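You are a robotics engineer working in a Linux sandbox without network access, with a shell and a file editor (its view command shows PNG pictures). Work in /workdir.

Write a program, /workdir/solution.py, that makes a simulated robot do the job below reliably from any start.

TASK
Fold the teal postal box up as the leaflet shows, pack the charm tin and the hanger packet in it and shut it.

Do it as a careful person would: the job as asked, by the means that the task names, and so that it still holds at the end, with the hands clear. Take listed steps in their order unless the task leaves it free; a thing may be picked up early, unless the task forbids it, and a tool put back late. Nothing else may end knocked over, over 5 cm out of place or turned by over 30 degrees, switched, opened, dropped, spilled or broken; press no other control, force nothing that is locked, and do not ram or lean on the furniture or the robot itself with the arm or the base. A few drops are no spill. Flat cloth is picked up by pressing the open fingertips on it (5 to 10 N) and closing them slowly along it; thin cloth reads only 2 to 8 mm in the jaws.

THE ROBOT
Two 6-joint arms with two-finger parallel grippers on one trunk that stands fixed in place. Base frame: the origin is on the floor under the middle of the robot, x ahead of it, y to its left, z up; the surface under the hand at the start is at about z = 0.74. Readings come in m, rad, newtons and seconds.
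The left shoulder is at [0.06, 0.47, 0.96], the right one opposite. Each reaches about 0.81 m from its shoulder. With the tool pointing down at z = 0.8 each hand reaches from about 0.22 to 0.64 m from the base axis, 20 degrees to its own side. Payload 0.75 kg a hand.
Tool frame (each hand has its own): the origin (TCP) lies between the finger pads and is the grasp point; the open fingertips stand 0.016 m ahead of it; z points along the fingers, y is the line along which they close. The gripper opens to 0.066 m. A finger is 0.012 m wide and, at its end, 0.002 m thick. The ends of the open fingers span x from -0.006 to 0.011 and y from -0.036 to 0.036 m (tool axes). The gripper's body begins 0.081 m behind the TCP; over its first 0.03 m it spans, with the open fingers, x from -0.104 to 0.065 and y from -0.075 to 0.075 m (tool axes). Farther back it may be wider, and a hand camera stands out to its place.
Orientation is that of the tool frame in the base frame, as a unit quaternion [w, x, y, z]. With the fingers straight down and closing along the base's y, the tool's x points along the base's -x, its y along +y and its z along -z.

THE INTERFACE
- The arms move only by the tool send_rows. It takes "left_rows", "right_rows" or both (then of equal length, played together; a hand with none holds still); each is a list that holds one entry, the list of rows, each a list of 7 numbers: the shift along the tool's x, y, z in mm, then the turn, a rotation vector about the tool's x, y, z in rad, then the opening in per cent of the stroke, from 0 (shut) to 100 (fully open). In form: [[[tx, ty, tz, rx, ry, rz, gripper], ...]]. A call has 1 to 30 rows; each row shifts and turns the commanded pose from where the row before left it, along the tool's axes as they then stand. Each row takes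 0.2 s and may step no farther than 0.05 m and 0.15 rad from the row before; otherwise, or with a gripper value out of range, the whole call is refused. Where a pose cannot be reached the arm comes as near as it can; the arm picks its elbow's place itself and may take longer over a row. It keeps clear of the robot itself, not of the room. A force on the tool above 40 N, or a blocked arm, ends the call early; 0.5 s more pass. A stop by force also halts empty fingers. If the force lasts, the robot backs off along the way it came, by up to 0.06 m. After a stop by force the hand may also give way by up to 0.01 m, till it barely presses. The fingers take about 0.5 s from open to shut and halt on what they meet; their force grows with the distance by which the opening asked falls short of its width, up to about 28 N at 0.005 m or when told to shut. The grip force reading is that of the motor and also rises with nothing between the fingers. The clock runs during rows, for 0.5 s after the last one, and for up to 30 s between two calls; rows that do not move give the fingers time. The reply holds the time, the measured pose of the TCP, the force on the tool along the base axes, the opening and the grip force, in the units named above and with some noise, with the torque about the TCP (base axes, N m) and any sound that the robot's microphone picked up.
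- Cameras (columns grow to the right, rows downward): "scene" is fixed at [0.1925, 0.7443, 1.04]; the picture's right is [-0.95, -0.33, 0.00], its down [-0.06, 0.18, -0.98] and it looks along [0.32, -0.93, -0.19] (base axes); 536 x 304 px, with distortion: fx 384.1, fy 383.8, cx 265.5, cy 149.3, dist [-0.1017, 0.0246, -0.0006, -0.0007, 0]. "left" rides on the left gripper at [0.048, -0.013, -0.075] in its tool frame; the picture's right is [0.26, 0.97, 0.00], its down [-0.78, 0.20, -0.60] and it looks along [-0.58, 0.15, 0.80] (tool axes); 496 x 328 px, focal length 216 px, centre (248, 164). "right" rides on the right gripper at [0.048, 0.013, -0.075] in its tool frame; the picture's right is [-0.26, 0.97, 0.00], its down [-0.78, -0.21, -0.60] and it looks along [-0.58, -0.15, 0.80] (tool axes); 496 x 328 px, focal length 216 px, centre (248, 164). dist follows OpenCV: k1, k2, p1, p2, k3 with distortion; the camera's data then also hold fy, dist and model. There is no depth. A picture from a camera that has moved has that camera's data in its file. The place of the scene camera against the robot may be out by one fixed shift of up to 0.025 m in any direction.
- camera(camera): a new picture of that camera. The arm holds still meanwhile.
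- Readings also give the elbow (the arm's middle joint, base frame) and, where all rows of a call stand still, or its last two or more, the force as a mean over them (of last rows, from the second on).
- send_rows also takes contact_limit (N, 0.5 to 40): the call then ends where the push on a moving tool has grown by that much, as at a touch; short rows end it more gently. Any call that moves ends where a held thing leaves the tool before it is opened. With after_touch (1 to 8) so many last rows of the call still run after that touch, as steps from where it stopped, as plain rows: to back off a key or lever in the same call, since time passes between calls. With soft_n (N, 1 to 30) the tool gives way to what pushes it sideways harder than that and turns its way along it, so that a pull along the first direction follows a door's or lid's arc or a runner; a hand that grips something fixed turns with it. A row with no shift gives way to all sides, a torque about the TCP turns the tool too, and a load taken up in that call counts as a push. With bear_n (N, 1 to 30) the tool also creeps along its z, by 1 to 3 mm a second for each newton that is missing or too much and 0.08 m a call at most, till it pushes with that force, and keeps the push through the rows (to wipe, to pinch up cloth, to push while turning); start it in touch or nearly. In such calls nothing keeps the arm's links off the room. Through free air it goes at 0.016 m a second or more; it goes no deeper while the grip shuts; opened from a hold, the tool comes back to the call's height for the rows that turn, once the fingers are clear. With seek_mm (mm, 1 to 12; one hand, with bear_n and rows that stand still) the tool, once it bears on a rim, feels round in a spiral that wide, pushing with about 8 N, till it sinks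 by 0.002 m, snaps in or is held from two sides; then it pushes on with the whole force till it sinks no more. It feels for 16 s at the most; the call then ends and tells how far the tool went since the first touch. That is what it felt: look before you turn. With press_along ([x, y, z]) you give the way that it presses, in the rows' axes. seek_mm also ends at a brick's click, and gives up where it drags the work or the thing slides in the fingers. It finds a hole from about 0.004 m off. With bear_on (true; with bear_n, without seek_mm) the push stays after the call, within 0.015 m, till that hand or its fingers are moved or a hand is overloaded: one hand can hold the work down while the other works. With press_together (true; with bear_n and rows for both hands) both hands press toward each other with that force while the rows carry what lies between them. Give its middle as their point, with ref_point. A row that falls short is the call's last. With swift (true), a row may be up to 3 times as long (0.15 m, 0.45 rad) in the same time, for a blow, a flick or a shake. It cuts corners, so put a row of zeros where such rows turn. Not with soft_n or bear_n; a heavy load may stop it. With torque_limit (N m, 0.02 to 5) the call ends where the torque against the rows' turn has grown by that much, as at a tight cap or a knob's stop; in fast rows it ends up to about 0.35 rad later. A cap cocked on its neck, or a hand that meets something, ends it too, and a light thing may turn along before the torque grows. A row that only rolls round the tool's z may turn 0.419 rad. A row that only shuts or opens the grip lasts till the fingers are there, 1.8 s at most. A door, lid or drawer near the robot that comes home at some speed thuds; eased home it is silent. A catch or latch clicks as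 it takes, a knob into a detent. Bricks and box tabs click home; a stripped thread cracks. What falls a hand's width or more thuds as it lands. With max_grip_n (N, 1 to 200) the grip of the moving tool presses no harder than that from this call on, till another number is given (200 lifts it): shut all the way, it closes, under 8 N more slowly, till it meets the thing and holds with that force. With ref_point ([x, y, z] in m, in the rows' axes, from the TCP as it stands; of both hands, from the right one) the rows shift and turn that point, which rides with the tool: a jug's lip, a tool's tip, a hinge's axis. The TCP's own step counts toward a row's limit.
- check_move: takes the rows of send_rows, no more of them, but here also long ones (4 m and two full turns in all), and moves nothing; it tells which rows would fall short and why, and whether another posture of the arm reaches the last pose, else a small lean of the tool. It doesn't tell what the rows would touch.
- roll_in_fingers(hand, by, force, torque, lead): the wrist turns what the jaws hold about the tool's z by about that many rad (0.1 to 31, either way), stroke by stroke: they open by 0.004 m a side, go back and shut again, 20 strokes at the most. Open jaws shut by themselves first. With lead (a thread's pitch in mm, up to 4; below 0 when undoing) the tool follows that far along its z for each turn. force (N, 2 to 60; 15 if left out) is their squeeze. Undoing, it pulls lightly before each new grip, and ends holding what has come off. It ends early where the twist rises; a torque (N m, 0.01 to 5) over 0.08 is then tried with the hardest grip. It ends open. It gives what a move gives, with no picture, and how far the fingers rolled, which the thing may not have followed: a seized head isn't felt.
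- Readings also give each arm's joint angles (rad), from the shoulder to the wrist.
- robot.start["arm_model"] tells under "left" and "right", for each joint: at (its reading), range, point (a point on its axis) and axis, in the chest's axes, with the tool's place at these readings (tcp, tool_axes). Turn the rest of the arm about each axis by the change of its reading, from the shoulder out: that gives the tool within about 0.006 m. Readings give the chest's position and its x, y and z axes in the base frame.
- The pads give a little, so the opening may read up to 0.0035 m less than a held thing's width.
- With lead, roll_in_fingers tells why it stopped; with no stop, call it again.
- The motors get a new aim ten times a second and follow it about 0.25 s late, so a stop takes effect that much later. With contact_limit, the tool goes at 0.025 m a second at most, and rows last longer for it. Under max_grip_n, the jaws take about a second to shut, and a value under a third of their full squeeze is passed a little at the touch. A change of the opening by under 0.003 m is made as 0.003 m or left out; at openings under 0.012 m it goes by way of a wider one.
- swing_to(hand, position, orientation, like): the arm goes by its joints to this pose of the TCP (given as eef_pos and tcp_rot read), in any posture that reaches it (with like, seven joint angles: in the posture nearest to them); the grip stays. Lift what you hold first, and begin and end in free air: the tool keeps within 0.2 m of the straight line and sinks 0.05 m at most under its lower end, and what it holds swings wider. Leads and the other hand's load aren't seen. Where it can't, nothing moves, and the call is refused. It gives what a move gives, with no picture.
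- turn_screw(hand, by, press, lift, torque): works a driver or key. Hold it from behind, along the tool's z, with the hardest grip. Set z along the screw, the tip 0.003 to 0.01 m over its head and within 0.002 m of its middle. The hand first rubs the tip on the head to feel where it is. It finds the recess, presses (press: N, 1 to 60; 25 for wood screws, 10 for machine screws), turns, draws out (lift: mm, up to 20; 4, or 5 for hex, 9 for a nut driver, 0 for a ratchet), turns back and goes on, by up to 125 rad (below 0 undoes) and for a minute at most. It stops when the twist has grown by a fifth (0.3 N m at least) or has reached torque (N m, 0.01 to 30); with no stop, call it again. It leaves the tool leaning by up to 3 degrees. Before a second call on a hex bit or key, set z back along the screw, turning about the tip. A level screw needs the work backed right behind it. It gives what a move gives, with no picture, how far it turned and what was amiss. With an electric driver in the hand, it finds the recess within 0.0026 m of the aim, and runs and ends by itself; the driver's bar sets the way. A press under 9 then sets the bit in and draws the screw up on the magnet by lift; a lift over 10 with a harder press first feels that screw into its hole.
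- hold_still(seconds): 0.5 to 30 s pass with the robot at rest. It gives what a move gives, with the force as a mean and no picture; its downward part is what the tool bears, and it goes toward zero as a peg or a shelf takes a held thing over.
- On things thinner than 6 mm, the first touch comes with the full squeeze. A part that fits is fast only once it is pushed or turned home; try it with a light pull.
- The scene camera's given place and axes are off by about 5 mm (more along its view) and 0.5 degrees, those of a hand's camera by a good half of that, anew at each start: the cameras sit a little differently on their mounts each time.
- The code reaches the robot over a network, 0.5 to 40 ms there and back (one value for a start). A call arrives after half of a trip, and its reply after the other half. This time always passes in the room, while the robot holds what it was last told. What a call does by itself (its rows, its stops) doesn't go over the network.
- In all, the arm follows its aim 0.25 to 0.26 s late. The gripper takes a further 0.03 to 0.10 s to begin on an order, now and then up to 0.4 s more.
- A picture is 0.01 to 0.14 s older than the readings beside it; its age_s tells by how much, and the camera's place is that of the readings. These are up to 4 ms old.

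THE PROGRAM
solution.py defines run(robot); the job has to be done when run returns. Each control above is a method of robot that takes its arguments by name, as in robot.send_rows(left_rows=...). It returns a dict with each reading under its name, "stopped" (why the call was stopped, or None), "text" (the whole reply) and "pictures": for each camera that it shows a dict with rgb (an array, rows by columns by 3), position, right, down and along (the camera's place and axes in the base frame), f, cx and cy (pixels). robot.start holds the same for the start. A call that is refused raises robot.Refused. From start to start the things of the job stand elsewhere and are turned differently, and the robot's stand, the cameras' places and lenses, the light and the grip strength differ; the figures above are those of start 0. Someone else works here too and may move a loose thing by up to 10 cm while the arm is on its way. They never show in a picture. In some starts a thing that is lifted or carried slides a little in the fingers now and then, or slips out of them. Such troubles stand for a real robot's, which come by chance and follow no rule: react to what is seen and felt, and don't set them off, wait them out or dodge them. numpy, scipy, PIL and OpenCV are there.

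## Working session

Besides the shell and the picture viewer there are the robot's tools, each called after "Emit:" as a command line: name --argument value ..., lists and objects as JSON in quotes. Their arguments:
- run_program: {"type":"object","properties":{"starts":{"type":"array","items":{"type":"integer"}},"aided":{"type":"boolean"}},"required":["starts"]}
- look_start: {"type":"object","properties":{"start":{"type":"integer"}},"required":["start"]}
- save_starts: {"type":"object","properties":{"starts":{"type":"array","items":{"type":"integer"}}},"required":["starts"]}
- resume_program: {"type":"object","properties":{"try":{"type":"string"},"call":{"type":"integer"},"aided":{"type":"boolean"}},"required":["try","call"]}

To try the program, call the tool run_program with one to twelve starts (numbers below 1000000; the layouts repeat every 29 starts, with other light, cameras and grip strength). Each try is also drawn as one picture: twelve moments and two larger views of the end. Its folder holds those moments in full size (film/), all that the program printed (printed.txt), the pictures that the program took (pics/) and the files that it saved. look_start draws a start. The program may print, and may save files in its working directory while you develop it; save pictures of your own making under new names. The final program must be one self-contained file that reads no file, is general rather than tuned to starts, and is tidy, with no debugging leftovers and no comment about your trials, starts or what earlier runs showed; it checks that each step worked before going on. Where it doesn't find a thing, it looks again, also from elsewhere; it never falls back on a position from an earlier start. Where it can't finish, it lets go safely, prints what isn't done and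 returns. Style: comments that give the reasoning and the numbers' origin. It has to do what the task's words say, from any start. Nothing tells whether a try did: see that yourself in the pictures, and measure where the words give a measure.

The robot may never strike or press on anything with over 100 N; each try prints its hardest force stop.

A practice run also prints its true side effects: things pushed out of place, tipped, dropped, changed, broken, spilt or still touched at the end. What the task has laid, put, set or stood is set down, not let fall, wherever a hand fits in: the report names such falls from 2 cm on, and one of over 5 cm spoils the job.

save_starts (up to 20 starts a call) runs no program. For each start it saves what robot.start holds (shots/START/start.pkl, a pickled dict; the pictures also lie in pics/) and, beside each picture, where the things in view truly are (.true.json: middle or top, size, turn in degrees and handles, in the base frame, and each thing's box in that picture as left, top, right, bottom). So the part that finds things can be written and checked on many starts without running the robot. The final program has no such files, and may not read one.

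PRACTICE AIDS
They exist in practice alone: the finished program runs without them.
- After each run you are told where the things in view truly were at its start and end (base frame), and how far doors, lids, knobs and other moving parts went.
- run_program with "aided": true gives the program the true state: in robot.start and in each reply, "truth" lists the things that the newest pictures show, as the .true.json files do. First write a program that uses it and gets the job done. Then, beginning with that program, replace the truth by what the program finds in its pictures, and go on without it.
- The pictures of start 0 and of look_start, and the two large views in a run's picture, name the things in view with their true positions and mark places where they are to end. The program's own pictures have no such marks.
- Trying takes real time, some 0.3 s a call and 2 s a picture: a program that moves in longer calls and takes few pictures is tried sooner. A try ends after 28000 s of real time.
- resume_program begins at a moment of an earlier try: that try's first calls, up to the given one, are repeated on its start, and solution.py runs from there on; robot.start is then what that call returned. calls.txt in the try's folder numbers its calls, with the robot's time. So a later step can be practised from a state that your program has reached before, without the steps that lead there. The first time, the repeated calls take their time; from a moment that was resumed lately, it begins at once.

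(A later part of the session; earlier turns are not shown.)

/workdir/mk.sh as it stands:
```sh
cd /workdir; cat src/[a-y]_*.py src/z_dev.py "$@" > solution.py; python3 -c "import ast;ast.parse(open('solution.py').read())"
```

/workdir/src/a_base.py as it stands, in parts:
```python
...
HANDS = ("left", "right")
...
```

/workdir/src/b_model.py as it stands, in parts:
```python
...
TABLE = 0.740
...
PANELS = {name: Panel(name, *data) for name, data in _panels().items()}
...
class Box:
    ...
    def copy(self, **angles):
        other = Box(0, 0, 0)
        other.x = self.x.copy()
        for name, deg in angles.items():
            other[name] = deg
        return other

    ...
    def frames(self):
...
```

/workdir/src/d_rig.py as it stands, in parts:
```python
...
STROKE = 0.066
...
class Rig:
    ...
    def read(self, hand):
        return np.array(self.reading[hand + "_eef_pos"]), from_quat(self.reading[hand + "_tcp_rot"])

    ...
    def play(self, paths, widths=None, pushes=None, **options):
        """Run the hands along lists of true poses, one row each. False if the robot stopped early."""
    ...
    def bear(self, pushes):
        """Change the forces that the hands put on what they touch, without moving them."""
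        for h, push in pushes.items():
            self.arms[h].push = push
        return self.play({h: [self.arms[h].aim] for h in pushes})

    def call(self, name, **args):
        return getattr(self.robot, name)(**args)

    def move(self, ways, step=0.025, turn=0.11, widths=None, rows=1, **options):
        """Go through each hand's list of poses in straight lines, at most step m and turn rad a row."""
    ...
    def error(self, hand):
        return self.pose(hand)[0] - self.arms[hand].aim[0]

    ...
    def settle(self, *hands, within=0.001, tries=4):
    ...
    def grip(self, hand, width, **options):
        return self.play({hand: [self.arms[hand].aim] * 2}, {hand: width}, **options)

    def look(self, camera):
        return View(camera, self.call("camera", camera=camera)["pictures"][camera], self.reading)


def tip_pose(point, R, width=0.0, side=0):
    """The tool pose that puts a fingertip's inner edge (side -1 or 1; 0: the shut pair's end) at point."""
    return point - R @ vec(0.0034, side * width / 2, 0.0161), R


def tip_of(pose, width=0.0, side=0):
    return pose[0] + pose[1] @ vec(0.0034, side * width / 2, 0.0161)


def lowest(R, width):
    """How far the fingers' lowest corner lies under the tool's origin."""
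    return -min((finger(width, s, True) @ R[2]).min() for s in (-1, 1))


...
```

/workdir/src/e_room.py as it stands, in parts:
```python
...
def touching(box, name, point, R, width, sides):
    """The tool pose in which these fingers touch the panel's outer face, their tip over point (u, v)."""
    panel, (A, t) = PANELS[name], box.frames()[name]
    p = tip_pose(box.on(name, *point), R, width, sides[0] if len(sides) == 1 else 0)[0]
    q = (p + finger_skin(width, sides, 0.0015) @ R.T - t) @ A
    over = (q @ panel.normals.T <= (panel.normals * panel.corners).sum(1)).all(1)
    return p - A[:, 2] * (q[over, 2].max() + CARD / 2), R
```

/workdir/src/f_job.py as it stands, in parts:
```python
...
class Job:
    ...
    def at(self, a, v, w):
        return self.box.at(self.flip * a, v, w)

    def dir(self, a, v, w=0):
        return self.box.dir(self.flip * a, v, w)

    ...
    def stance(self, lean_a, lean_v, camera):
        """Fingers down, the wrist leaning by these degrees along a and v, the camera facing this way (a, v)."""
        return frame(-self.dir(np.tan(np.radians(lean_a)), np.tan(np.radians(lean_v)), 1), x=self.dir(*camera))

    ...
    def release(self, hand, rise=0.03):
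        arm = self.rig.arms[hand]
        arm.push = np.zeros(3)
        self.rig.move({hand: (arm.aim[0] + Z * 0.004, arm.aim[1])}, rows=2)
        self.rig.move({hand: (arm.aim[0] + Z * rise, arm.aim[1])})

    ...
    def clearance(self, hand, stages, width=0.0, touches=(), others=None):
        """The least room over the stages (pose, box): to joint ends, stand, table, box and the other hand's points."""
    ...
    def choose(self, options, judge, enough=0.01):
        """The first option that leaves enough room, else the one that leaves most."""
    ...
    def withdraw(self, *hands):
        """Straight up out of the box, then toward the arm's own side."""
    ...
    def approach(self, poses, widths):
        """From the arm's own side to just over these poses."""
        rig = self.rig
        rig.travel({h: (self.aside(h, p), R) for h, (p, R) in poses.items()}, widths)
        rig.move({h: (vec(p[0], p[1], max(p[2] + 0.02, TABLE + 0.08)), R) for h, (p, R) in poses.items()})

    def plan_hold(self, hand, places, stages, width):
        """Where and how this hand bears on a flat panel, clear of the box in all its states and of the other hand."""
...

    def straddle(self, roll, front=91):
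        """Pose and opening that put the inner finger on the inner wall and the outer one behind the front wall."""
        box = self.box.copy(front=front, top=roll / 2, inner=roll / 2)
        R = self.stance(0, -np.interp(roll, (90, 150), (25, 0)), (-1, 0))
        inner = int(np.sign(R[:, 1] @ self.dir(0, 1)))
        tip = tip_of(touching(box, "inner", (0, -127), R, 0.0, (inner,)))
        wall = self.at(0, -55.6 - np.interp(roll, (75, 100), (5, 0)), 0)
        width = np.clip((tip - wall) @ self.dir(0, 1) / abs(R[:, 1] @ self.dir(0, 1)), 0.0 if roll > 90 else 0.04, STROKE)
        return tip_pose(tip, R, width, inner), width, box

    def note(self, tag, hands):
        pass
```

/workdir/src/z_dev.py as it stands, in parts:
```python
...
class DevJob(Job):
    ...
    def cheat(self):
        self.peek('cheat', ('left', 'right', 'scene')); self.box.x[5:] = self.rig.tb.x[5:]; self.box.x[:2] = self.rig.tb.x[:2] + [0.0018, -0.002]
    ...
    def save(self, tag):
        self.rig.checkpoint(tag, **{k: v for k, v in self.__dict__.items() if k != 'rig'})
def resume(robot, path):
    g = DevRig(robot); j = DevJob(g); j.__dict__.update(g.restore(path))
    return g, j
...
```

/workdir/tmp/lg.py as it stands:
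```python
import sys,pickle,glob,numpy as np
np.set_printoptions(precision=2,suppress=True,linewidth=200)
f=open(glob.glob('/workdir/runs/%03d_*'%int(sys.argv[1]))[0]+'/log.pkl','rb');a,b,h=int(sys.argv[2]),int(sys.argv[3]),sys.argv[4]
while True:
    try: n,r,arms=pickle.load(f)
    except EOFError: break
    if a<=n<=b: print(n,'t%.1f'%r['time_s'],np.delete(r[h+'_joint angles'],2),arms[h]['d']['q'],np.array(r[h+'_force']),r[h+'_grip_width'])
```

```bash
cd /workdir; python3 - <<'E'
p='src/f_job.py';s=open(p).read()
a=s.index("    def straddle(");b=s.index("    def note(")
s=s[:a]+'''    def straddle(self, roll, front=90):
        """Pose and opening that put the inner finger on the inner wall and the outer one behind the front wall."""
        top = min(roll - min(roll / 5, 10), 92)
        box = self.box.copy(front=front, top=top, inner=roll - top)
        R = self.stance(0, -np.interp(roll, (60, 110), (25, 0)), (-1, 0))
        inner = int(np.sign(R[:, 1] @ self.dir(0, 1)))
        tip = tip_of(touching(box, "inner", (0, -127), R, 0.0, (inner,)))
        wall = self.at(0, -55.6 - np.interp(roll, (75, 120), (5, 0)), 0)
        width = np.clip((tip - wall) @ self.dir(0, 1) / abs(R[:, 1] @ self.dir(0, 1)), 0.0 if roll > 90 else 0.04, STROKE)
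        return tip_pose(tip, R, width, inner), width, box

'''+s[b:]
open(p,'w').write(s)
E
cat > tmp/e.py <<'E'
def run(robot):
    g,j=resume(robot,'035_start10/ck_front.pkl')
    h=j.front_hand;b=j.box;r0=b['top']+b['inner']
    st=[j.straddle(r0,b['front']-15),j.straddle(r0,b['front']+15),j.straddle(max(r0,40),88)]+[j.straddle(r,90) for r in (60,80,100,115,130,145,160,170)]
    p=st[0][0];g.move({h:[(p[0]+Z*0.06,p[1]),p]},widths={h:st[0][1]})
    for p,w,bx in st[1:]:
        r=bx['top']+bx['inner']
        n=bx.frames()['inner'][0][:,2]
        g.arms[h].push=n*3 if r<95 else Z*n[2]*10
        if not g.move({h:p},0.004,widths={h:w},max_grip_n=200): break
        j.note('r%.0f %.0f/%.0f'%(r,w*1e3,g.width(h)*1e3),[h]);g.look('scene')
        if np.linalg.norm(g.error(h))>0.015: break
    j.save('r')
    g.arms[h].push=Z*0
    g.move({h:j.straddle(180)[0]},widths={h:0.0},rows=5);j.note('shut',[h]);print(g.width(h))
    g.grip(h,0.03);j.note('open',[h])
    j.release(h,0.06)
    j.withdraw(*HANDS);j.cheat();j.save('rolled')
E
sh mk.sh tmp/cal.py tmp/e.py
```

```text
(no output)
```

Emit:
resume_program --try "035_start10" --call 429 --aided true

```text
start 10: the program ran to its end; ended at 597 s after 29 calls; force stops 0; side effects: none; picture: runs/037_start10/film.png
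truly, at the start (base frame, m): teal postal box middle [0.332, -0.012, 0.741], turned -106.0 degrees; charm tin middle [0.35, 0.272, 0.748], turned -37.0 degrees; teal postal box inside top [0.333, -0.012, 0.743], turned -106.0 degrees; hanger packet middle [0.331, -0.245, 0.748], turned -1.0 degrees; teal postal box left side middle [0.358, 0.081, 0.741], turned to 0.0 degrees (shut 90.0, open 0.0); teal postal box left front ear middle [0.285, 0.101, 0.741], turned to -0.0 degrees (shut 90.0, open 0.0); teal postal box right back ear middle [0.376, -0.124, 0.741], turned to 0.0 degrees (shut 90.0, open 0.0); teal postal box left back ear middle [0.428, 0.061, 0.741], turned to 0.0 degrees (shut 90.0, open 0.0); teal postal box right lid wing middle [0.448, -0.133, 0.741], turned to 0.0 degrees (shut 90.0, open 0.0); teal postal box front wall middle [0.261, 0.008, 0.741], turned to -0.0 degrees (shut 90.0, open 0.0); teal postal box right side middle [0.306, -0.104, 0.741], turned to 0.0 degrees (shut 90.0, open 0.0); teal postal box wall top middle [0.239, 0.014, 0.741], turned to -0.0 degrees (shut 90.0, open 0.0); teal postal box inner wall middle [0.217, 0.02, 0.741], turned to 0.0 degrees (shut 90.0, open 0.0); teal postal box back wall middle [0.403, -0.032, 0.741], turned to -0.0 degrees (shut 90.0, open 0.0); teal postal box lid middle [0.469, -0.05, 0.741], turned to -0.0 degrees (shut 90.0, open 0.0); teal postal box left lid wing middle [0.494, 0.032, 0.741], turned to 0.0 degrees (shut 90.0, open 0.0)
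truly, at the end (base frame, m): teal postal box middle [0.363, -0.007, 0.742], turned 180.0 degrees; charm tin middle [0.35, 0.272, 0.748], turned -37.0 degrees; teal postal box inside top [0.363, -0.009, 0.743], turned 180.0 degrees; hanger packet middle [0.331, -0.245, 0.748], turned -1.0 degrees; teal postal box lid middle [0.362, -0.149, 0.751], turned to 11.4 degrees (shut 90.0, open 0.0); teal postal box lid flap middle [0.362, -0.211, 0.764], turned to 0.9 degrees (shut 90.0, open 0.0); teal postal box inner wall middle [0.363, 0.056, 0.793], turned to 25.0 degrees (shut 90.0, open 0.0); teal postal box wall top middle [0.363, 0.07, 0.776], turned to 53.8 degrees (shut 90.0, open 0.0); teal postal box left lid wing middle [0.448, -0.151, 0.752], turned to 0.0 degrees (shut 90.0, open 0.0); teal postal box back wall middle [0.362, -0.081, 0.741], turned to -0.0 degrees (shut 90.0, open 0.0); teal postal box left back ear middle [0.416, -0.059, 0.76], turned to 88.3 degrees (shut 90.0, open 0.0); teal postal box right lid wing middle [0.276, -0.151, 0.752], turned to 0.0 degrees (shut 90.0, open 0.0); teal postal box front wall middle [0.363, 0.059, 0.757], turned to 52.1 degrees (shut 90.0, open 0.0); teal postal box right back ear middle [0.309, -0.059, 0.76], turned to 87.6 degrees (shut 90.0, open 0.0); teal postal box left front ear middle [0.415, 0.044, 0.76], turned to 88.9 degrees (shut 90.0, open 0.0); teal postal box right front ear middle [0.311, 0.044, 0.76], turned to 89.4 degrees (shut 90.0, open 0.0)
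truly, parts that move: teal postal box left side turns from 90 (shut) to 0 (open) degrees: 0 at the start, 0 to 91.1 on the way, 91.1 at the end; teal postal box left front ear turns from 90 (shut) to 0 (open) degrees: -0 at the start, -0 to 96.8 on the way, 88.9 at the end; teal postal box right back ear turns from 90 (shut) to 0 (open) degrees: 0 at the start, 0 to 87.6 on the way, 87.6 at the end; teal postal box left back ear turns from 90 (shut) to 0 (open) degrees: 0 at the start, 0 to 88.4 on the way, 88.3 at the end; teal postal box right lid wing turns from 90 (shut) to 0 (open) degrees: 0 at the start, 0 to 0 on the way, 0 at the end; teal postal box front wall turns from 90 (shut) to 0 (open) degrees: -0 at the start, -0 to 91 on the way, 52.1 at the end; teal postal box right side turns from 90 (shut) to 0 (open) degrees: 0 at the start, 0 to 92.3 on the way, 91.9 at the end; teal postal box wall top turns from 90 (shut) to 0 (open) degrees: -0 at the start, -0 to 98.7 on the way, 53.8 at the end
r12 40/40#432 F [ -0.1 -95.5  65.9] e[-0.2  5.   5.4] F[ 1  2 -4] front=69 
r40 40/40#435 F [  0.4 -59.5  56.6] e[ 0.5 -3.7 -4.1] F[-1  3  1] front=91 top=26 inner=9 fearR=92 fearL=92 
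r60 40/40#438 F [  1.1 -49.6  47.8] e[ 1.2 -4.9 -3.4] F[ 0  4 -2] top=52 inner=11 fearR=97 fearL=97 
r80 40/40#441 F [  2.6 -43.6  41.3] e[ 2.7 -2.9 -2.3] F[-2  0  0] top=75 
r100 37/38#444 F [  3.8 -44.7  31.6] e[ 4.  -5.5 -3.8] F[-2  0 -6] top=98 inner=15 fearR=94 sideL=91 fearL=94 
r115 34/35#447 F [ 12.4 -48.5  36.3] e[12.6 -9.4  6.3] F[  1   6 -17] (0.371 -0.001 179) fearR=93 fearL=92 
CHECKPOINT r call 448
shut   #450 F [ 13.2 -48.5  36.4] e[12.8  1.9 23.4] F[  3   6 -23] front=89 inner=56 fearR=90 fearL=90 
0.0108
open   #452 F [ 12.2 -47.8  33.7] e[11.9  2.6 20.7] F[  2   4 -20] front=86 top=90 inner=36 
  cheat #458 (0.363 -0.007 180) front=52 top=54 inner=25 
CHECKPOINT rolled call 458
```

```bash
cd /workdir; cat > tmp/e.py <<'E'
def run(robot):
    g,j=resume(robot,'035_start10/ck_front.pkl')
    h=j.front_hand;b=j.box;r0=b['top']+b['inner']
    st=[j.straddle(r0,b['front']-15),j.straddle(r0,b['front']+15),j.straddle(max(r0,40),88)]+[j.straddle(r,90) for r in (60,80,100,115,130,145,160,170)]
    p=st[0][0];g.move({h:[(p[0]+Z*0.06,p[1]),p]},widths={h:st[0][1]})
    for p,w,bx in st[1:]:
        r=bx['top']+bx['inner']
        n=bx.frames()['inner'][0][:,2]
        if 95<r<105: j.withdraw(j.lid_hand)
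        g.arms[h].push=n*3 if r<95 else Z*n[2]*8
        if not g.move({h:p},0.004,widths={h:w},max_grip_n=200): break
        j.note('r%.0f %.0f/%.0f'%(r,w*1e3,g.width(h)*1e3),[h]);g.look('scene')
        if np.linalg.norm(g.error(h))>0.015: break
    j.save('r')
    g.arms[h].push=Z*0
    g.move({h:j.straddle(180)[0]},widths={h:0.0},rows=5);j.note('shut',[h]);print(g.width(h))
    g.grip(h,0.03);j.note('open',[h])
    j.release(h,0.06)
    j.withdraw(*HANDS);j.cheat();j.save('rolled')
E
sh mk.sh tmp/cal.py tmp/e.py
```

```text
(no output)
```

Emit:
resume_program --try "035_start10" --call 429 --aided true

```text
start 10: the program ran to its end; ended at 603 s after 34 calls; force stops 0; side effects: none; picture: runs/038_start10/film.png
truly, at the start (base frame, m): teal postal box middle [0.332, -0.012, 0.741], turned -106.0 degrees; charm tin middle [0.35, 0.272, 0.748], turned -37.0 degrees; teal postal box inside top [0.333, -0.012, 0.743], turned -106.0 degrees; hanger packet middle [0.331, -0.245, 0.748], turned -1.0 degrees; teal postal box left side middle [0.358, 0.081, 0.741], turned to 0.0 degrees (shut 90.0, open 0.0); teal postal box left front ear middle [0.285, 0.101, 0.741], turned to -0.0 degrees (shut 90.0, open 0.0); teal postal box right back ear middle [0.376, -0.124, 0.741], turned to 0.0 degrees (shut 90.0, open 0.0); teal postal box left back ear middle [0.428, 0.061, 0.741], turned to 0.0 degrees (shut 90.0, open 0.0); teal postal box right lid wing middle [0.448, -0.133, 0.741], turned to 0.0 degrees (shut 90.0, open 0.0); teal postal box front wall middle [0.261, 0.008, 0.741], turned to -0.0 degrees (shut 90.0, open 0.0); teal postal box right side middle [0.306, -0.104, 0.741], turned to 0.0 degrees (shut 90.0, open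 0.0); teal postal box wall top middle [0.239, 0.014, 0.741], turned to -0.0 degrees (shut 90.0, open 0.0); teal postal box inner wall middle [0.217, 0.02, 0.741], turned to 0.0 degrees (shut 90.0, open 0.0); teal postal box back wall middle [0.403, -0.032, 0.741], turned to -0.0 degrees (shut 90.0, open 0.0); teal postal box lid middle [0.469, -0.05, 0.741], turned to -0.0 degrees (shut 90.0, open 0.0); teal postal box left lid wing middle [0.494, 0.032, 0.741], turned to 0.0 degrees (shut 90.0, open 0.0)
truly, at the end (base frame, m): teal postal box middle [0.369, 0.119, 0.79], turned 179.0 degrees; charm tin middle [0.35, 0.272, 0.748], turned -37.0 degrees; teal postal box inside top [0.369, 0.116, 0.79], turned 179.0 degrees; hanger packet middle [0.331, -0.245, 0.748], turned -1.0 degrees; teal postal box wall top middle [0.369, 0.172, 0.851], turned to 58.8 degrees (shut 90.0, open 0.0); teal postal box inner wall middle [0.369, 0.151, 0.846], turned to 61.2 degrees (shut 90.0, open 0.0); teal postal box front wall middle [0.369, 0.172, 0.83], turned to 59.3 degrees (shut 90.0, open 0.0); teal postal box left front ear middle [0.421, 0.159, 0.827], turned to 88.0 degrees (shut 90.0, open 0.0); teal postal box left side middle [0.445, 0.111, 0.808], turned to 90.3 degrees (shut 90.0, open 0.0); teal postal box right side middle [0.293, 0.112, 0.808], turned to 92.0 degrees (shut 90.0, open 0.0); teal postal box left back ear middle [0.422, 0.063, 0.788], turned to 88.1 degrees (shut 90.0, open 0.0); teal postal box right back ear middle [0.315, 0.064, 0.788], turned to 87.5 degrees (shut 90.0, open 0.0); teal postal box lid flap middle [0.367, -0.08, 0.743], turned to 0.9 degrees (shut 90.0, open 0.0); teal postal box back wall middle [0.368, 0.05, 0.762], turned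 to 1.1 degrees (shut 90.0, open 0.0); teal postal box lid middle [0.367, -0.017, 0.75], turned to 14.4 degrees (shut 90.0, open 0.0); teal postal box left lid wing middle [0.453, -0.02, 0.75], turned to 0.0 degrees (shut 90.0, open 0.0)
truly, parts that move: teal postal box left side turns from 90 (shut) to 0 (open) degrees: 0 at the start, 0 to 90.3 on the way, 90.3 at the end; teal postal box left front ear turns from 90 (shut) to 0 (open) degrees: -0 at the start, -0 to 96.5 on the way, 88 at the end; teal postal box right back ear turns from 90 (shut) to 0 (open) degrees: 0 at the start, 0 to 87.6 on the way, 87.5 at the end; teal postal box left back ear turns from 90 (shut) to 0 (open) degrees: 0 at the start, 0 to 88.4 on the way, 88.1 at the end; teal postal box right lid wing turns from 90 (shut) to 0 (open) degrees: 0 at the start, 0 to 0 on the way, 0 at the end; teal postal box front wall turns from 90 (shut) to 0 (open) degrees: -0 at the start, -0 to 91.1 on the way, 59.3 at the end; teal postal box right side turns from 90 (shut) to 0 (open) degrees: 0 at the start, 0 to 92.3 on the way, 92 at the end; teal postal box wall top turns from 90 (shut) to 0 (open) degrees: -0 at the start, -0 to 99 on the way, 58.8 at the end
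r12 40/40#432 F [  0.7 -94.9  66. ] e[0.7 5.6 5.4] F[ 0  1 -3] front=70 
r40 40/39#435 F [  0.8 -59.4  56.8] e[ 0.9 -3.6 -3.9] F[-1  2  2] front=91 top=25 inner=9 fearR=92 fearL=92 
r60 40/39#438 F [  1.2 -49.6  47.7] e[ 1.4 -4.9 -3.5] F[ 0  4 -1] top=52 inner=11 fearR=96 fearL=96 
r80 40/40#441 F [  2.9 -43.9  41.4] e[ 2.9 -3.1 -2.2] F[-2  0  0] top=74 
r100 37/37#445 F [  0.3 -40.7  31.4] e[ 0.5 -1.5 -4.1] F[-2 -2 -3] (0.366 -0.002 179) top=99 inner=14 fearR=90 sideL=90 fearL=90 
r115 34/34#448 F [  0.5 -39.   27.7] e[ 0.6  0.2 -2.2] F[-2 -3 -3] inner=24 
r130 30/30#451 F [  0.2 -40.1  23. ] e[ 0.3  0.7 -0.7] F[-1 -2 -4] (0.366 0.000 179) inner=34 
  #453 ['stopped in row 2 (left hand): the held thing left the tool; the commanded pose is now the measured one']
CHECKPOINT r call 453
shut   #455 F [ -0.2 -48.5  18.5] e[-0.3  2.2  5.5] F[ 2  2 -7] (0.367 -0.002 180) top=71 inner=109 lid=12 
0.0084
open   #457 F [ -0.1 -49.4  18.7] e[-0.2  1.3  5.7] F[ 3  3 -8] (0.367 0.003 180) front=86 inner=81 
  cheat #463 (0.369 0.119 179) front=59 top=59 inner=61 lid=14 fearL=88 tilt22
CHECKPOINT rolled call 463
```

```bash
cd /workdir
cat tmp/half.txt | head -60 | tr '\n' ' '; cat > tmp/e.py <<'E'
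def run(robot):
    g,j=resume(robot,'038_start10/ck_r.pkl')
    h=j.front_hand
    g.arms[h].push=Z*0
    p=j.straddle(180)[0];p=(p[0]+Z*0.006,p[1])
    g.move({h:p},widths={h:0.0},rows=5);j.note('shut %.1f'%(g.width(h)*1e3),[h]);g.look('scene')
    j.save('shut')
    for f in (8,16,24,32):
        g.bear({h:-Z*f});j.note('down%d %.1f'%(f,g.width(h)*1e3),[h])
    for n in (15,8,4):
        g.grip(h,0.0,max_grip_n=n);j.note('grip%d %.1f'%(n,g.width(h)*1e3),[h])
    g.bear({h:-Z*0})
    g.grip(h,0.03);j.note('open',[h])
E
sh mk.sh tmp/cal.py tmp/e.py
```

```text
[(0,-136),(25,-136),(26,-139),(58,-139),(59,-136),(71,-136),(74,-100),(74,-93.2),(77.5,-93.2),(77.5,-51),(79.3,-51),(79.3,-100),(104,-100),(113.8,-81),(113.8,-51),(115.5,-51),(115.5,51),(113.8,51),(113.8,78),(104,97),(79.3,97),(79.3,51),(76.5,51),(76.5,93),(72,93),(72,97),(80,101.5),(89.5,109.5),(103.8,133),(103.8,171.3),(72,185),(72,191),(66.7,191),(55.5,221.3),(0,221.3)] 
```

Emit:
resume_program --try "038_start10" --call 453 --aided true

```text
start 10: the program ran to its end; ended at 608 s after 20 calls; force stops 0; side effects: none; picture: runs/039_start10/film.png
truly, at the start (base frame, m): teal postal box middle [0.332, -0.012, 0.741], turned -106.0 degrees; charm tin middle [0.35, 0.272, 0.748], turned -37.0 degrees; teal postal box inside top [0.333, -0.012, 0.743], turned -106.0 degrees; hanger packet middle [0.331, -0.245, 0.748], turned -1.0 degrees; teal postal box left side middle [0.358, 0.081, 0.741], turned to 0.0 degrees (shut 90.0, open 0.0); teal postal box left front ear middle [0.285, 0.101, 0.741], turned to -0.0 degrees (shut 90.0, open 0.0); teal postal box right back ear middle [0.376, -0.124, 0.741], turned to 0.0 degrees (shut 90.0, open 0.0); teal postal box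 left back ear middle [0.428, 0.061, 0.741], turned to 0.0 degrees (shut 90.0, open 0.0); teal postal box right lid wing middle [0.448, -0.133, 0.741], turned to 0.0 degrees (shut 90.0, open 0.0); teal postal box front wall middle [0.261, 0.008, 0.741], turned to -0.0 degrees (shut 90.0, open 0.0); teal postal box right side middle [0.306, -0.104, 0.741], turned to 0.0 degrees (shut 90.0, open 0.0); teal postal box wall top middle [0.239, 0.014, 0.741], turned to -0.0 degrees (shut 90.0, open 0.0); teal postal box inner wall middle [0.217, 0.02, 0.741], turned to 0.0 degrees (shut 90.0, open 0.0); teal postal box back wall middle [0.403, -0.032, 0.741], turned to -0.0 degrees (shut 90.0, open 0.0); teal postal box lid middle [0.469, -0.05, 0.741], turned to -0.0 degrees (shut 90.0, open 0.0); teal postal box left lid wing middle [0.494, 0.032, 0.741], turned to 0.0 degrees (shut 90.0, open 0.0)
truly, at the end (base frame, m): teal postal box middle [0.367, 0.005, 0.742], turned 180.0 degrees; charm tin middle [0.35, 0.272, 0.748], turned -37.0 degrees; teal postal box inside top [0.367, 0.003, 0.743], turned 180.0 degrees; hanger packet middle [0.331, -0.245, 0.748], turned -1.0 degrees; teal postal box wall top middle [0.367, 0.056, 0.781], turned to 82.0 degrees (shut 90.0, open 0.0); teal postal box inner wall middle [0.367, 0.052, 0.762], turned to 96.8 degrees (shut 90.0, open 0.0); teal postal box front wall middle [0.367, 0.059, 0.761], turned to 89.3 degrees (shut 90.0, open 0.0); teal postal box left side middle [0.443, 0.004, 0.761], turned to 90.3 degrees (shut 90.0, open 0.0); teal postal box right side middle [0.291, 0.005, 0.761], turned to 92.0 degrees (shut 90.0, open 0.0); teal postal box lid flap middle [0.365, -0.2, 0.763], turned to 0.9 degrees (shut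 90.0, open 0.0); teal postal box lid middle [0.366, -0.137, 0.751], turned to 10.7 degrees (shut 90.0, open 0.0); teal postal box left back ear middle [0.421, -0.047, 0.761], turned to 88.1 degrees (shut 90.0, open 0.0); teal postal box right back ear middle [0.313, -0.047, 0.76], turned to 87.5 degrees (shut 90.0, open 0.0); teal postal box back wall middle [0.366, -0.069, 0.742], turned to -0.2 degrees (shut 90.0, open 0.0); teal postal box right lid wing middle [0.28, -0.138, 0.751], turned to 0.0 degrees (shut 90.0, open 0.0); box leaflet middle [0.677, -0.029, 0.873], turned -94.0 degrees
truly, parts that move: teal postal box left side turns from 90 (shut) to 0 (open) degrees: 0 at the start, 0 to 90.3 on the way, 90.3 at the end; teal postal box left front ear turns from 90 (shut) to 0 (open) degrees: -0 at the start, -0 to 96.5 on the way, 89.5 at the end; teal postal box right back ear turns from 90 (shut) to 0 (open) degrees: 0 at the start, 0 to 87.6 on the way, 87.5 at the end; teal postal box left back ear turns from 90 (shut) to 0 (open) degrees: 0 at the start, 0 to 88.4 on the way, 88.1 at the end; teal postal box right lid wing turns from 90 (shut) to 0 (open) degrees: 0 at the start, 0 to 0 on the way, 0 at the end; teal postal box front wall turns from 90 (shut) to 0 (open) degrees: -0 at the start, -0 to 91.1 on the way, 89.3 at the end; teal postal box right side turns from 90 (shut) to 0 (open) degrees: 0 at the start, 0 to 92.3 on the way, 92 at the end; teal postal box wall top turns from 90 (shut) to 0 (open) degrees: -0 at the start, -0 to 99 on the way, 82 at the end
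shut 8.4#455 F [  0.2 -51.2  20.8] e[ 0.2 -0.4  1.8] F[ 1  2 -3] top=72 inner=108 tilt1
CHECKPOINT shut call 456
down8 8.4#458 F [ -1.6 -53.   18.6] e[-1.6 -2.1 -0.4] F[  3   3 -10] (0.365 0.003 180) 
down16 8.4#460 F [ -2.  -53.9  18.3] e[-1.9 -3.  -0.7] F[  3   4 -19] top=73 
down24 8.4#462 F [ -1.9 -54.   18.4] e[-1.9 -3.1 -0.6] F[  3   4 -27] 
down32 8.4#464 F [ -2.1 -54.3  18.3] e[-2.  -3.5 -0.7] F[  4   5 -35] inner=107 
grip15 8.6#466 F [ -1.8 -54.5  17.9] e[-1.7 -3.7 -1.1] F[  3   5 -35] front=90 top=78 inner=103 
  #467 ['heard: click, click']
grip8 9.0#468 F [ -2.6 -54.5  16.5] e[-2.5 -3.7 -2.6] F[  3   4 -33] top=82 inner=99 
grip4 9.2#470 F [ -7.7 -59.6   7.5] e[ -7.3  -8.4 -11.6] F[  4   5 -26] (0.362 0.009 180) 
open   #473 F [ -2.1 -54.1  18.3] e[-2.  -3.1 -0.7] F[ 3  5 -3] (0.367 0.005 180) inner=97
```

```bash
cd /workdir
cat > tmp/e.py <<'E'
def run(robot):
    g,j=resume(robot,'039_start10/ck_shut.pkl')
    h=j.front_hand
    for n in (15,10,6):
        g.grip(h,0.0,max_grip_n=n);j.note('grip%d %.1f'%(n,g.width(h)*1e3),[h])
    for f in (6,10,14,18,22,26):
        g.bear({h:-Z*f});t=g.reading['text'];j.note('down%d %.1f'%(f,g.width(h)*1e3),[h])
        if 'click' in t: print(t[-300:],[k for k in g.reading if 'left' not in k and 'right' not in k]);break
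    g.bear({h:-Z*0})
    g.grip(h,0.03);j.note('open',[h])
    j.release(h,0.06)
    j.withdraw(*HANDS);j.cheat();j.save('rolled')
E
sh mk.sh tmp/cal.py tmp/e.py
```

```text
(no output)
```

Emit:
resume_program --try "039_start10" --call 456 --aided true

```text
start 10: the program ran to its end; ended at 611 s after 25 calls; force stops 0; side effects: none; picture: runs/040_start10/film.png
truly, at the start (base frame, m): teal postal box middle [0.332, -0.012, 0.741], turned -106.0 degrees; charm tin middle [0.35, 0.272, 0.748], turned -37.0 degrees; teal postal box inside top [0.333, -0.012, 0.743], turned -106.0 degrees; hanger packet middle [0.331, -0.245, 0.748], turned -1.0 degrees; teal postal box left side middle [0.358, 0.081, 0.741], turned to 0.0 degrees (shut 90.0, open 0.0); teal postal box left front ear middle [0.285, 0.101, 0.741], turned to -0.0 degrees (shut 90.0, open 0.0); teal postal box right back ear middle [0.376, -0.124, 0.741], turned to 0.0 degrees (shut 90.0, open 0.0); teal postal box left back ear middle [0.428, 0.061, 0.741], turned to 0.0 degrees (shut 90.0, open 0.0); teal postal box right lid wing middle [0.448, -0.133, 0.741], turned to 0.0 degrees (shut 90.0, open 0.0); teal postal box front wall middle [0.261, 0.008, 0.741], turned to -0.0 degrees (shut 90.0, open 0.0); teal postal box right side middle [0.306, -0.104, 0.741], turned to 0.0 degrees (shut 90.0, open 0.0); teal postal box wall top middle [0.239, 0.014, 0.741], turned to -0.0 degrees (shut 90.0, open 0.0); teal postal box inner wall middle [0.217, 0.02, 0.741], turned to 0.0 degrees (shut 90.0, open 0.0); teal postal box back wall middle [0.403, -0.032, 0.741], turned to -0.0 degrees (shut 90.0, open 0.0); teal postal box lid middle [0.469, -0.05, 0.741],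 turned to -0.0 degrees (shut 90.0, open 0.0); teal postal box left lid wing middle [0.494, 0.032, 0.741], turned to 0.0 degrees (shut 90.0, open 0.0)
truly, at the end (base frame, m): teal postal box middle [0.366, 0.004, 0.742], turned 179.0 degrees; charm tin middle [0.35, 0.272, 0.748], turned -37.0 degrees; teal postal box inside top [0.366, 0.002, 0.743], turned 179.0 degrees; hanger packet middle [0.331, -0.245, 0.748], turned -1.0 degrees; teal postal box lid flap middle [0.364, -0.2, 0.764], turned to 0.9 degrees (shut 90.0, open 0.0); teal postal box lid middle [0.365, -0.138, 0.751], turned to 11.4 degrees (shut 90.0, open 0.0); teal postal box left lid wing middle [0.451, -0.141, 0.752], turned to 0.0 degrees (shut 90.0, open 0.0); teal postal box wall top middle [0.366, 0.055, 0.781], turned to 80.9 degrees (shut 90.0, open 0.0); teal postal box right lid wing middle [0.279, -0.139, 0.752], turned to 0.0 degrees (shut 90.0, open 0.0); teal postal box back wall middle [0.365, -0.07, 0.742], turned to -0.1 degrees (shut 90.0, open 0.0); teal postal box front wall middle [0.366, 0.058, 0.761], turned to 89.3 degrees (shut 90.0, open 0.0); teal postal box inner wall middle [0.366, 0.051, 0.762], turned to 97.9 degrees (shut 90.0, open 0.0); teal postal box left back ear middle [0.42, -0.048, 0.761], turned to 88.2 degrees (shut 90.0, open 0.0); teal postal box right back ear middle [0.312, -0.047, 0.76], turned to 87.5 degrees (shut 90.0, open 0.0); teal postal box left side middle [0.442, 0.003, 0.761], turned to 90.3 degrees (shut 90.0, open 0.0); teal postal box right side middle [0.29, 0.004, 0.761], turned to 92.0 degrees (shut 90.0, open 0.0)
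truly, parts that move: teal postal box left side turns from 90 (shut) to 0 (open) degrees: 0 at the start, 0 to 90.3 on the way, 90.3 at the end; teal postal box left front ear turns from 90 (shut) to 0 (open) degrees: -0 at the start, -0 to -0 on the way, -0 at the end; teal postal box right back ear turns from 90 (shut) to 0 (open) degrees: 0 at the start, 0 to 87.6 on the way, 87.5 at the end; teal postal box left back ear turns from 90 (shut) to 0 (open) degrees: 0 at the start, 0 to 88.3 on the way, 88.2 at the end; teal postal box right lid wing turns from 90 (shut) to 0 (open) degrees: 0 at the start, 0 to 0 on the way, 0 at the end; teal postal box front wall turns from 90 (shut) to 0 (open) degrees: -0 at the start, -0 to 90.6 on the way, 89.3 at the end; teal postal box right side turns from 90 (shut) to 0 (open) degrees: 0 at the start, 0 to 92 on the way, 92 at the end; teal postal box wall top turns from 90 (shut) to 0 (open) degrees: -0 at the start, -0 to 98.5 on the way, 80.9 at the end
grip15 8.6#458 F [  0.1 -51.4  20.9] e[ 0.1 -0.6  1.9] F[ 2  2 -3] (0.366 0.002 179) 
grip10 8.6#460 F [ -0.5 -52.1  21.2] e[-0.5 -1.2  2.2] F[ 3  4 -5] 
grip6 9.0#462 F [ -0.4 -52.   21.4] e[-0.3 -1.1  2.4] F[ 3  4 -5] 
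down6 9.0#464 F [ -0.2 -52.4  21.2] e[-0.2 -1.5  2.1] F[  3   4 -11] 
down10 9.0#466 F [ -1.2 -53.3  20.3] e[-1.1 -2.4  1.2] F[  4   5 -15] 
down14 9.0#468 F [ -1.7 -53.8  19.9] e[-1.6 -2.9  0.8] F[  4   5 -19] (0.365 0.004 179) tilt1
down18 9.0#470 F [ -3.2 -54.9  18.2] e[-3.  -3.9 -0.8] F[  5   6 -22] (0.363 0.005 179) top=74 inner=106 
  #471 ['heard: click, click']
down22 9.0#472 F [ -3.1 -55.1  17.2] e[-2.9 -4.1 -1.9] F[  4   5 -25] front=90 top=81 inner=99 
int angles: [0.599, 0.333, 0.0, 1.991, 0.831, 0.658, -0.082]
right_elbow: [0.1871, -0.383, 1.224]
left joints allow a turn about the tool's z of: [3.84, -2.094]
chest position: [-0.0002, 0.0001, 0.9601]
chest axes: [[1.0, 0.0, 0.0001], [0.0, 1.0, 0.0001], [-0.0001, -0.0001, 1.0]]
heard: click, click ['stopped', 'text', 'time_s', 'chest position', 'chest axes', 'heard', 'truth', 'pictures']
open   #475 F [  0.1 -52.5  20.9] e[ 0.1 -1.6  1.9] F[ 2  3 -4] (0.366 0.004 179) inner=98 
  cheat #481 
CHECKPOINT rolled call 481
```

```bash
cd /workdir
python3 - <<'E'
p='src/f_job.py';s=open(p).read()
b=s.index("    def note(")
s=s[:b]+'''    def fold_leaf(self, name, top=172):
        """Fold a wing or the flap over onto the lid, which the other hand presses flat on the table."""
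        rig, hand, holder = self.rig, self.lid_hand, self.front_hand
        u = np.sign(PANELS[name].outward[0])
        flat, width = self.box.copy(lid=0, back=0), 0.035

        def stage(option, angle):
            lean_a, camera = option
            if name == "flap":
                point, lean = (self.flip * 25, np.interp(angle, (20, 60), (214, 215))), np.interp(angle, (20, 120), (48, 30))
            else:
                point, lean = (u * 96, np.interp(angle, (20, 80), (168, 163))), np.interp(angle, (60, 150), (48, 35))
            R = self.stance(lean_a, lean, (camera, 0))
            box = flat.copy(**{name: angle})
            return touching(box, name, point, R, width, (int(np.sign(R[:, 1] @ self.dir(0, 1))),)), box

        first = 24
        option = self.choose(product((0, 12, -12), (-1, 1)), lambda o: self.clearance(
            hand, [stage(o, t) for t in np.linspace(first, top, 5)], width, ["lid", name]), 0.006)
        path = [stage(option, t) for t in np.linspace(first, top, 21)]
        places = [(-20, 146)] if name == "flap" else [(self.flip * u * 15, 130), (0, 125)]
        hold = self.plan_hold(holder, places, path[::4], width)
        under, R = path[0][0]
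        under[2] = TABLE + lowest(R, width) + 0.001
        behind = under + self.dir(0, 1) * 0.02
        self.approach({hand: (behind, R), holder: hold}, {hand: width, holder: 0.0})
        rig.move({hand: (behind + Z * 0.004, R)}, 0.012)
        rig.settle(hand, tries=2)
        rig.move({hand: (under, R)}, 0.004)
        self.note("under", [hand])
        rig.move({holder: (hold[0] + Z * 0.016, hold[1])})
        self.hold(holder, hold, 22)
        self.note("held")
        for part in (path[:7], path[7:14], path[14:]):
            rig.play({hand: [pose for pose, _ in part]}, pushes={hand: [box.frames()[name][0][:, 2] * 7 for _, box in part]})
            self.note("leaf", [hand])
        rig.call("hold_still", seconds=8)
        self.note("over", [hand])
        rig.arms[hand].push = np.zeros(3)
        rig.play({hand: [stage(option, t)[0] for t in np.linspace(top, 80, 8)]})
        self.box[name] = 0.58 * top
        self.release(holder, 0.02)
        self.withdraw(*HANDS)

'''+s[b:]
open(p,'w').write(s)
E
cat > tmp/e.py <<'E'
def run(robot):
    g,j=resume(robot,'040_start10/ck_rolled.pkl')
    h=j.front_hand
    R=j.stance(0,0,(-1,0));p=tip_pose(j.at(0,-51,22),R)
    j.approach({h:p},{h:0.03});g.move({h:p},0.012);g.grip(h,0.0,max_grip_n=15)
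    g.move({h:(p[0]+j.dir(0,-1)*0.06,R)},0.01);g.grip(h,0.03);j.withdraw(h);j.cheat();j.save('shifted')
    for n in ('wingL','wingR','flap'):
        j.fold_leaf(n);j.cheat();j.save(n)
        assert j.box[n]>60
E
sh mk.sh tmp/cal.py tmp/e.py
```

```text
(no output)
```

Emit:
resume_program --try "040_start10" --call 481 --aided true

```text
start 10: the program crashed; ended at 664 s after 38 calls; force stops 0; side effects: none; picture: runs/041_start10/film.png
truly, at the start (base frame, m): teal postal box middle [0.332, -0.012, 0.741], turned -106.0 degrees; charm tin middle [0.35, 0.272, 0.748], turned -37.0 degrees; teal postal box inside top [0.333, -0.012, 0.743], turned -106.0 degrees; hanger packet middle [0.331, -0.245, 0.748], turned -1.0 degrees; teal postal box left side middle [0.358, 0.081, 0.741], turned to 0.0 degrees (shut 90.0, open 0.0); teal postal box left front ear middle [0.285, 0.101, 0.741], turned to -0.0 degrees (shut 90.0, open 0.0); teal postal box right back ear middle [0.376, -0.124, 0.741], turned to 0.0 degrees (shut 90.0, open 0.0); teal postal box left back ear middle [0.428, 0.061, 0.741], turned to 0.0 degrees (shut 90.0, open 0.0); teal postal box right lid wing middle [0.448, -0.133, 0.741], turned to 0.0 degrees (shut 90.0, open 0.0); teal postal box front wall middle [0.261, 0.008, 0.741], turned to -0.0 degrees (shut 90.0, open 0.0); teal postal box right side middle [0.306, -0.104, 0.741], turned to 0.0 degrees (shut 90.0, open 0.0); teal postal box wall top middle [0.239, 0.014, 0.741], turned to -0.0 degrees (shut 90.0, open 0.0); teal postal box inner wall middle [0.217, 0.02, 0.741], turned to 0.0 degrees (shut 90.0, open 0.0); teal postal box back wall middle [0.403, -0.032, 0.741], turned to -0.0 degrees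 (shut 90.0, open 0.0); teal postal box lid middle [0.469, -0.05, 0.741], turned to -0.0 degrees (shut 90.0, open 0.0); teal postal box left lid wing middle [0.494, 0.032, 0.741], turned to 0.0 degrees (shut 90.0, open 0.0)
truly, at the end (base frame, m): teal postal box middle [0.366, 0.064, 0.742], turned -180.0 degrees; charm tin middle [0.35, 0.272, 0.748], turned -37.0 degrees; teal postal box inside top [0.366, 0.062, 0.743], turned -180.0 degrees; hanger packet middle [0.331, -0.245, 0.748], turned -1.0 degrees; teal postal box wall top middle [0.366, 0.115, 0.781], turned to 81.1 degrees (shut 90.0, open 0.0); teal postal box lid flap middle [0.368, -0.141, 0.758], turned to 0.9 degrees (shut 90.0, open 0.0); teal postal box front wall middle [0.366, 0.118, 0.761], turned to 89.3 degrees (shut 90.0, open 0.0); teal postal box inner wall middle [0.366, 0.111, 0.762], turned to 97.7 degrees (shut 90.0, open 0.0); teal postal box left front ear middle [0.418, 0.115, 0.761], turned to 89.5 degrees (shut 90.0, open 0.0); teal postal box left lid wing middle [0.453, -0.08, 0.749], turned to 0.2 degrees (shut 90.0, open 0.0); teal postal box lid middle [0.367, -0.078, 0.748], turned to 9.2 degrees (shut 90.0, open 0.0); teal postal box left side middle [0.443, 0.064, 0.762], turned to 90.3 degrees (shut 90.0, open 0.0); teal postal box right side middle [0.29, 0.063, 0.762], turned to 92.0 degrees (shut 90.0, open 0.0); teal postal box left back ear middle [0.421, 0.013, 0.761], turned to 88.2 degrees (shut 90.0, open 0.0); teal postal box right lid wing middle [0.281, -0.081, 0.749], turned to 0.1 degrees (shut 90.0, open 0.0); teal postal box back wall middle [0.367, -0.01, 0.742], turned to -1.5 degrees (shut 90.0, open 0.0)
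truly, parts that move: teal postal box left side turns from 90 (shut) to 0 (open) degrees: 0 at the start, 0 to 90.3 on the way, 90.3 at the end; teal postal box left front ear turns from 90 (shut) to 0 (open) degrees: -0 at the start, -0 to 89.5 on the way, 89.5 at the end; teal postal box right back ear turns from 90 (shut) to 0 (open) degrees: 0 at the start, 0 to 87.6 on the way, 87.5 at the end; teal postal box left back ear turns from 90 (shut) to 0 (open) degrees: 0 at the start, 0 to 88.3 on the way, 88.2 at the end; teal postal box right lid wing turns from 90 (shut) to 0 (open) degrees: 0 at the start, 0 to 0.1 on the way, 0.1 at the end; teal postal box front wall turns from 90 (shut) to 0 (open) degrees: -0 at the start, -0 to 90.6 on the way, 89.3 at the end; teal postal box right side turns from 90 (shut) to 0 (open) degrees: 0 at the start, 0 to 92 on the way, 92 at the end; teal postal box wall top turns from 90 (shut) to 0 (open) degrees: -0 at the start, -0 to 98.5 on the way, 81.1 at the end
  cheat #491 (0.368 0.062 180) 
CHECKPOINT shifted call 491
  chose (0, -1) 0.015
  chose ((np.float64(15.0), 130), 35, 0, 180) 0.001
under  #498 L [104.8 162.7  15.7] e[ 6.6  6.8 -0.4] F[-2 -2  1] 
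held   #504 F [ 13.3 128.4   7.9] e[-1.7 -1.5  0.2] F[  4   6 -27] L [105.2 161.2  15.5] e[ 6.9  5.3 -0.6] F[-4  1  3] back=-2 lid=8 wingL=4 tilt6
leaf   #506 L [ 94.1 163.4  18. ] e[  3.7  11.3 -14.6] F[-16   5  20] (0.367 0.064 180) wingL=13 tilt6
leaf   #508 L [ 47.4 146.3  19.6] e[-17.4  -3.6 -16.7] F[-7 10 15] wingL=0 tilt6
leaf   #510 L [ 43.6 149.1  14. ] e[-5.   0.3 -4.4] F[ 0  0 -4] tilt6
over   #512 L [ 43.6 149.1  14. ] e[-5.   0.3 -4.4] F[ 0  0 -4] tilt6
  cheat #519 lid=9 
CHECKPOINT wingL call 519
Traceback (most recent call last):
  File "solution.py", line 1425, in run
    assert j.box[n]>60
           ^^^^^^^^^^^
AssertionError
```

```bash
cd /workdir; ls runs/041_start10/ runs/041_start10/film; python3 tmp/lg.py 41 492 512 right; python3 - <<'E'
import cv2,glob,numpy as np
f=sorted(glob.glob('/workdir/runs/041_start10/film/*'))
print(cv2.imread(f[0]).shape)
ims=[cv2.imread(x) for x in f[5:9]]
cv2.imwrite('/workdir/tmp/m.png',np.vstack([np.hstack(ims[:2]),np.hstack(ims[2:])]))
E
```

```text
runs/041_start10/:
calls.txt
ck_shifted.pkl
ck_wingL.pkl
film
film.png
log.pkl
pics
printed.txt
solution.py
v0489.pkl
v0490.pkl
v0491.pkl
v0498.pkl
v0504.pkl
v0506.pkl
v0508.pkl
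v0510.pkl
v0512.pkl
v0517.pkl
v0518.pkl
v0519.pkl

runs/041_start10/film:
00_593s.png
01_593s.png
02_611s.png
03_611s.png
04_622s.png
05_622s.png
06_656s.png
07_656s.png
08_664s.png
09_664s.png
10_664s.png
11_664s.png
492 t629.5 [ 0.47  0.47  1.89  1.14  0.79 -0.43] [ 0.46  0.45  1.9   1.12  0.8  -0.42] [-8.4 -3.5  3.7] 0.035
493 t631.8 [ 0.49  0.71  1.62  1.12  0.8  -0.38] [ 0.48  0.69  1.63  1.1   0.8  -0.36] [-10.8  -5.4   4.4] 0.035
494 t633.3 [ 0.49  0.82  1.6   1.2   0.77 -0.5 ] [ 0.48  0.8   1.61  1.19  0.77 -0.49] [-9.3 -6.3  7.6] 0.0348
495 t634.0 [ 0.49  0.82  1.6   1.2   0.77 -0.5 ] [ 0.48  0.8   1.61  1.19  0.77 -0.49] [ 3.5  1.  -0.7] 0.0346
496 t634.7 [ 0.49  0.81  1.61  1.21  0.76 -0.52] [ 0.48  0.8   1.61  1.19  0.77 -0.49] [12.1  6.4 -5.5] 0.0344
497 t636.4 [ 0.51  0.83  1.56  1.2   0.74 -0.47] [ 0.52  0.83  1.56  1.19  0.75 -0.46] [-10.4 -10.8  10.7] 0.0348
499 t637.4 [ 0.51  0.83  1.56  1.2   0.74 -0.47] [ 0.52  0.83  1.56  1.19  0.75 -0.46] [-8.3 -8.9  8.6] 0.0348
500 t638.1 [ 0.51  0.83  1.56  1.2   0.74 -0.47] [ 0.52  0.83  1.56  1.19  0.75 -0.46] [-9.4 -8.2  9. ] 0.0348
501 t638.9 [ 0.51  0.83  1.56  1.2   0.74 -0.47] [ 0.52  0.83  1.56  1.19  0.75 -0.46] [-8.1 -8.6  9.5] 0.0348
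502 t640.0 [ 0.51  0.83  1.56  1.2   0.74 -0.47] [ 0.52  0.83  1.56  1.19  0.75 -0.46] [-8.  -7.5  7.8] 0.0352
503 t641.5 [ 0.51  0.83  1.56  1.2   0.74 -0.47] [ 0.52  0.83  1.56  1.19  0.75 -0.46] [-7.2 -7.2  7.9] 0.0348
505 t643.4 [ 0.52  0.8   1.6   1.16  0.72 -0.43] [ 0.54  0.78  1.59  1.15  0.73 -0.39] [ 19.2   4.1 -16.1] 0.0358
507 t645.4 [ 0.64  0.72  1.66  0.95  0.65 -0.2 ] [ 0.62  0.7   1.65  0.96  0.65 -0.19] [10.6  8.3 -7.4] 0.035
509 t647.5 [ 0.67  0.71  1.68  0.88  0.59 -0.11] [ 0.66  0.71  1.67  0.88  0.59 -0.1 ] [ 1.7 -1.5 15.2] 0.034
511 t656.1 [ 0.67  0.71  1.68  0.88  0.58 -0.11] [ 0.66  0.71  1.67  0.88  0.59 -0.1 ] [-0.3 -2.1 14.9] 0.0338
(400, 640, 3)
```

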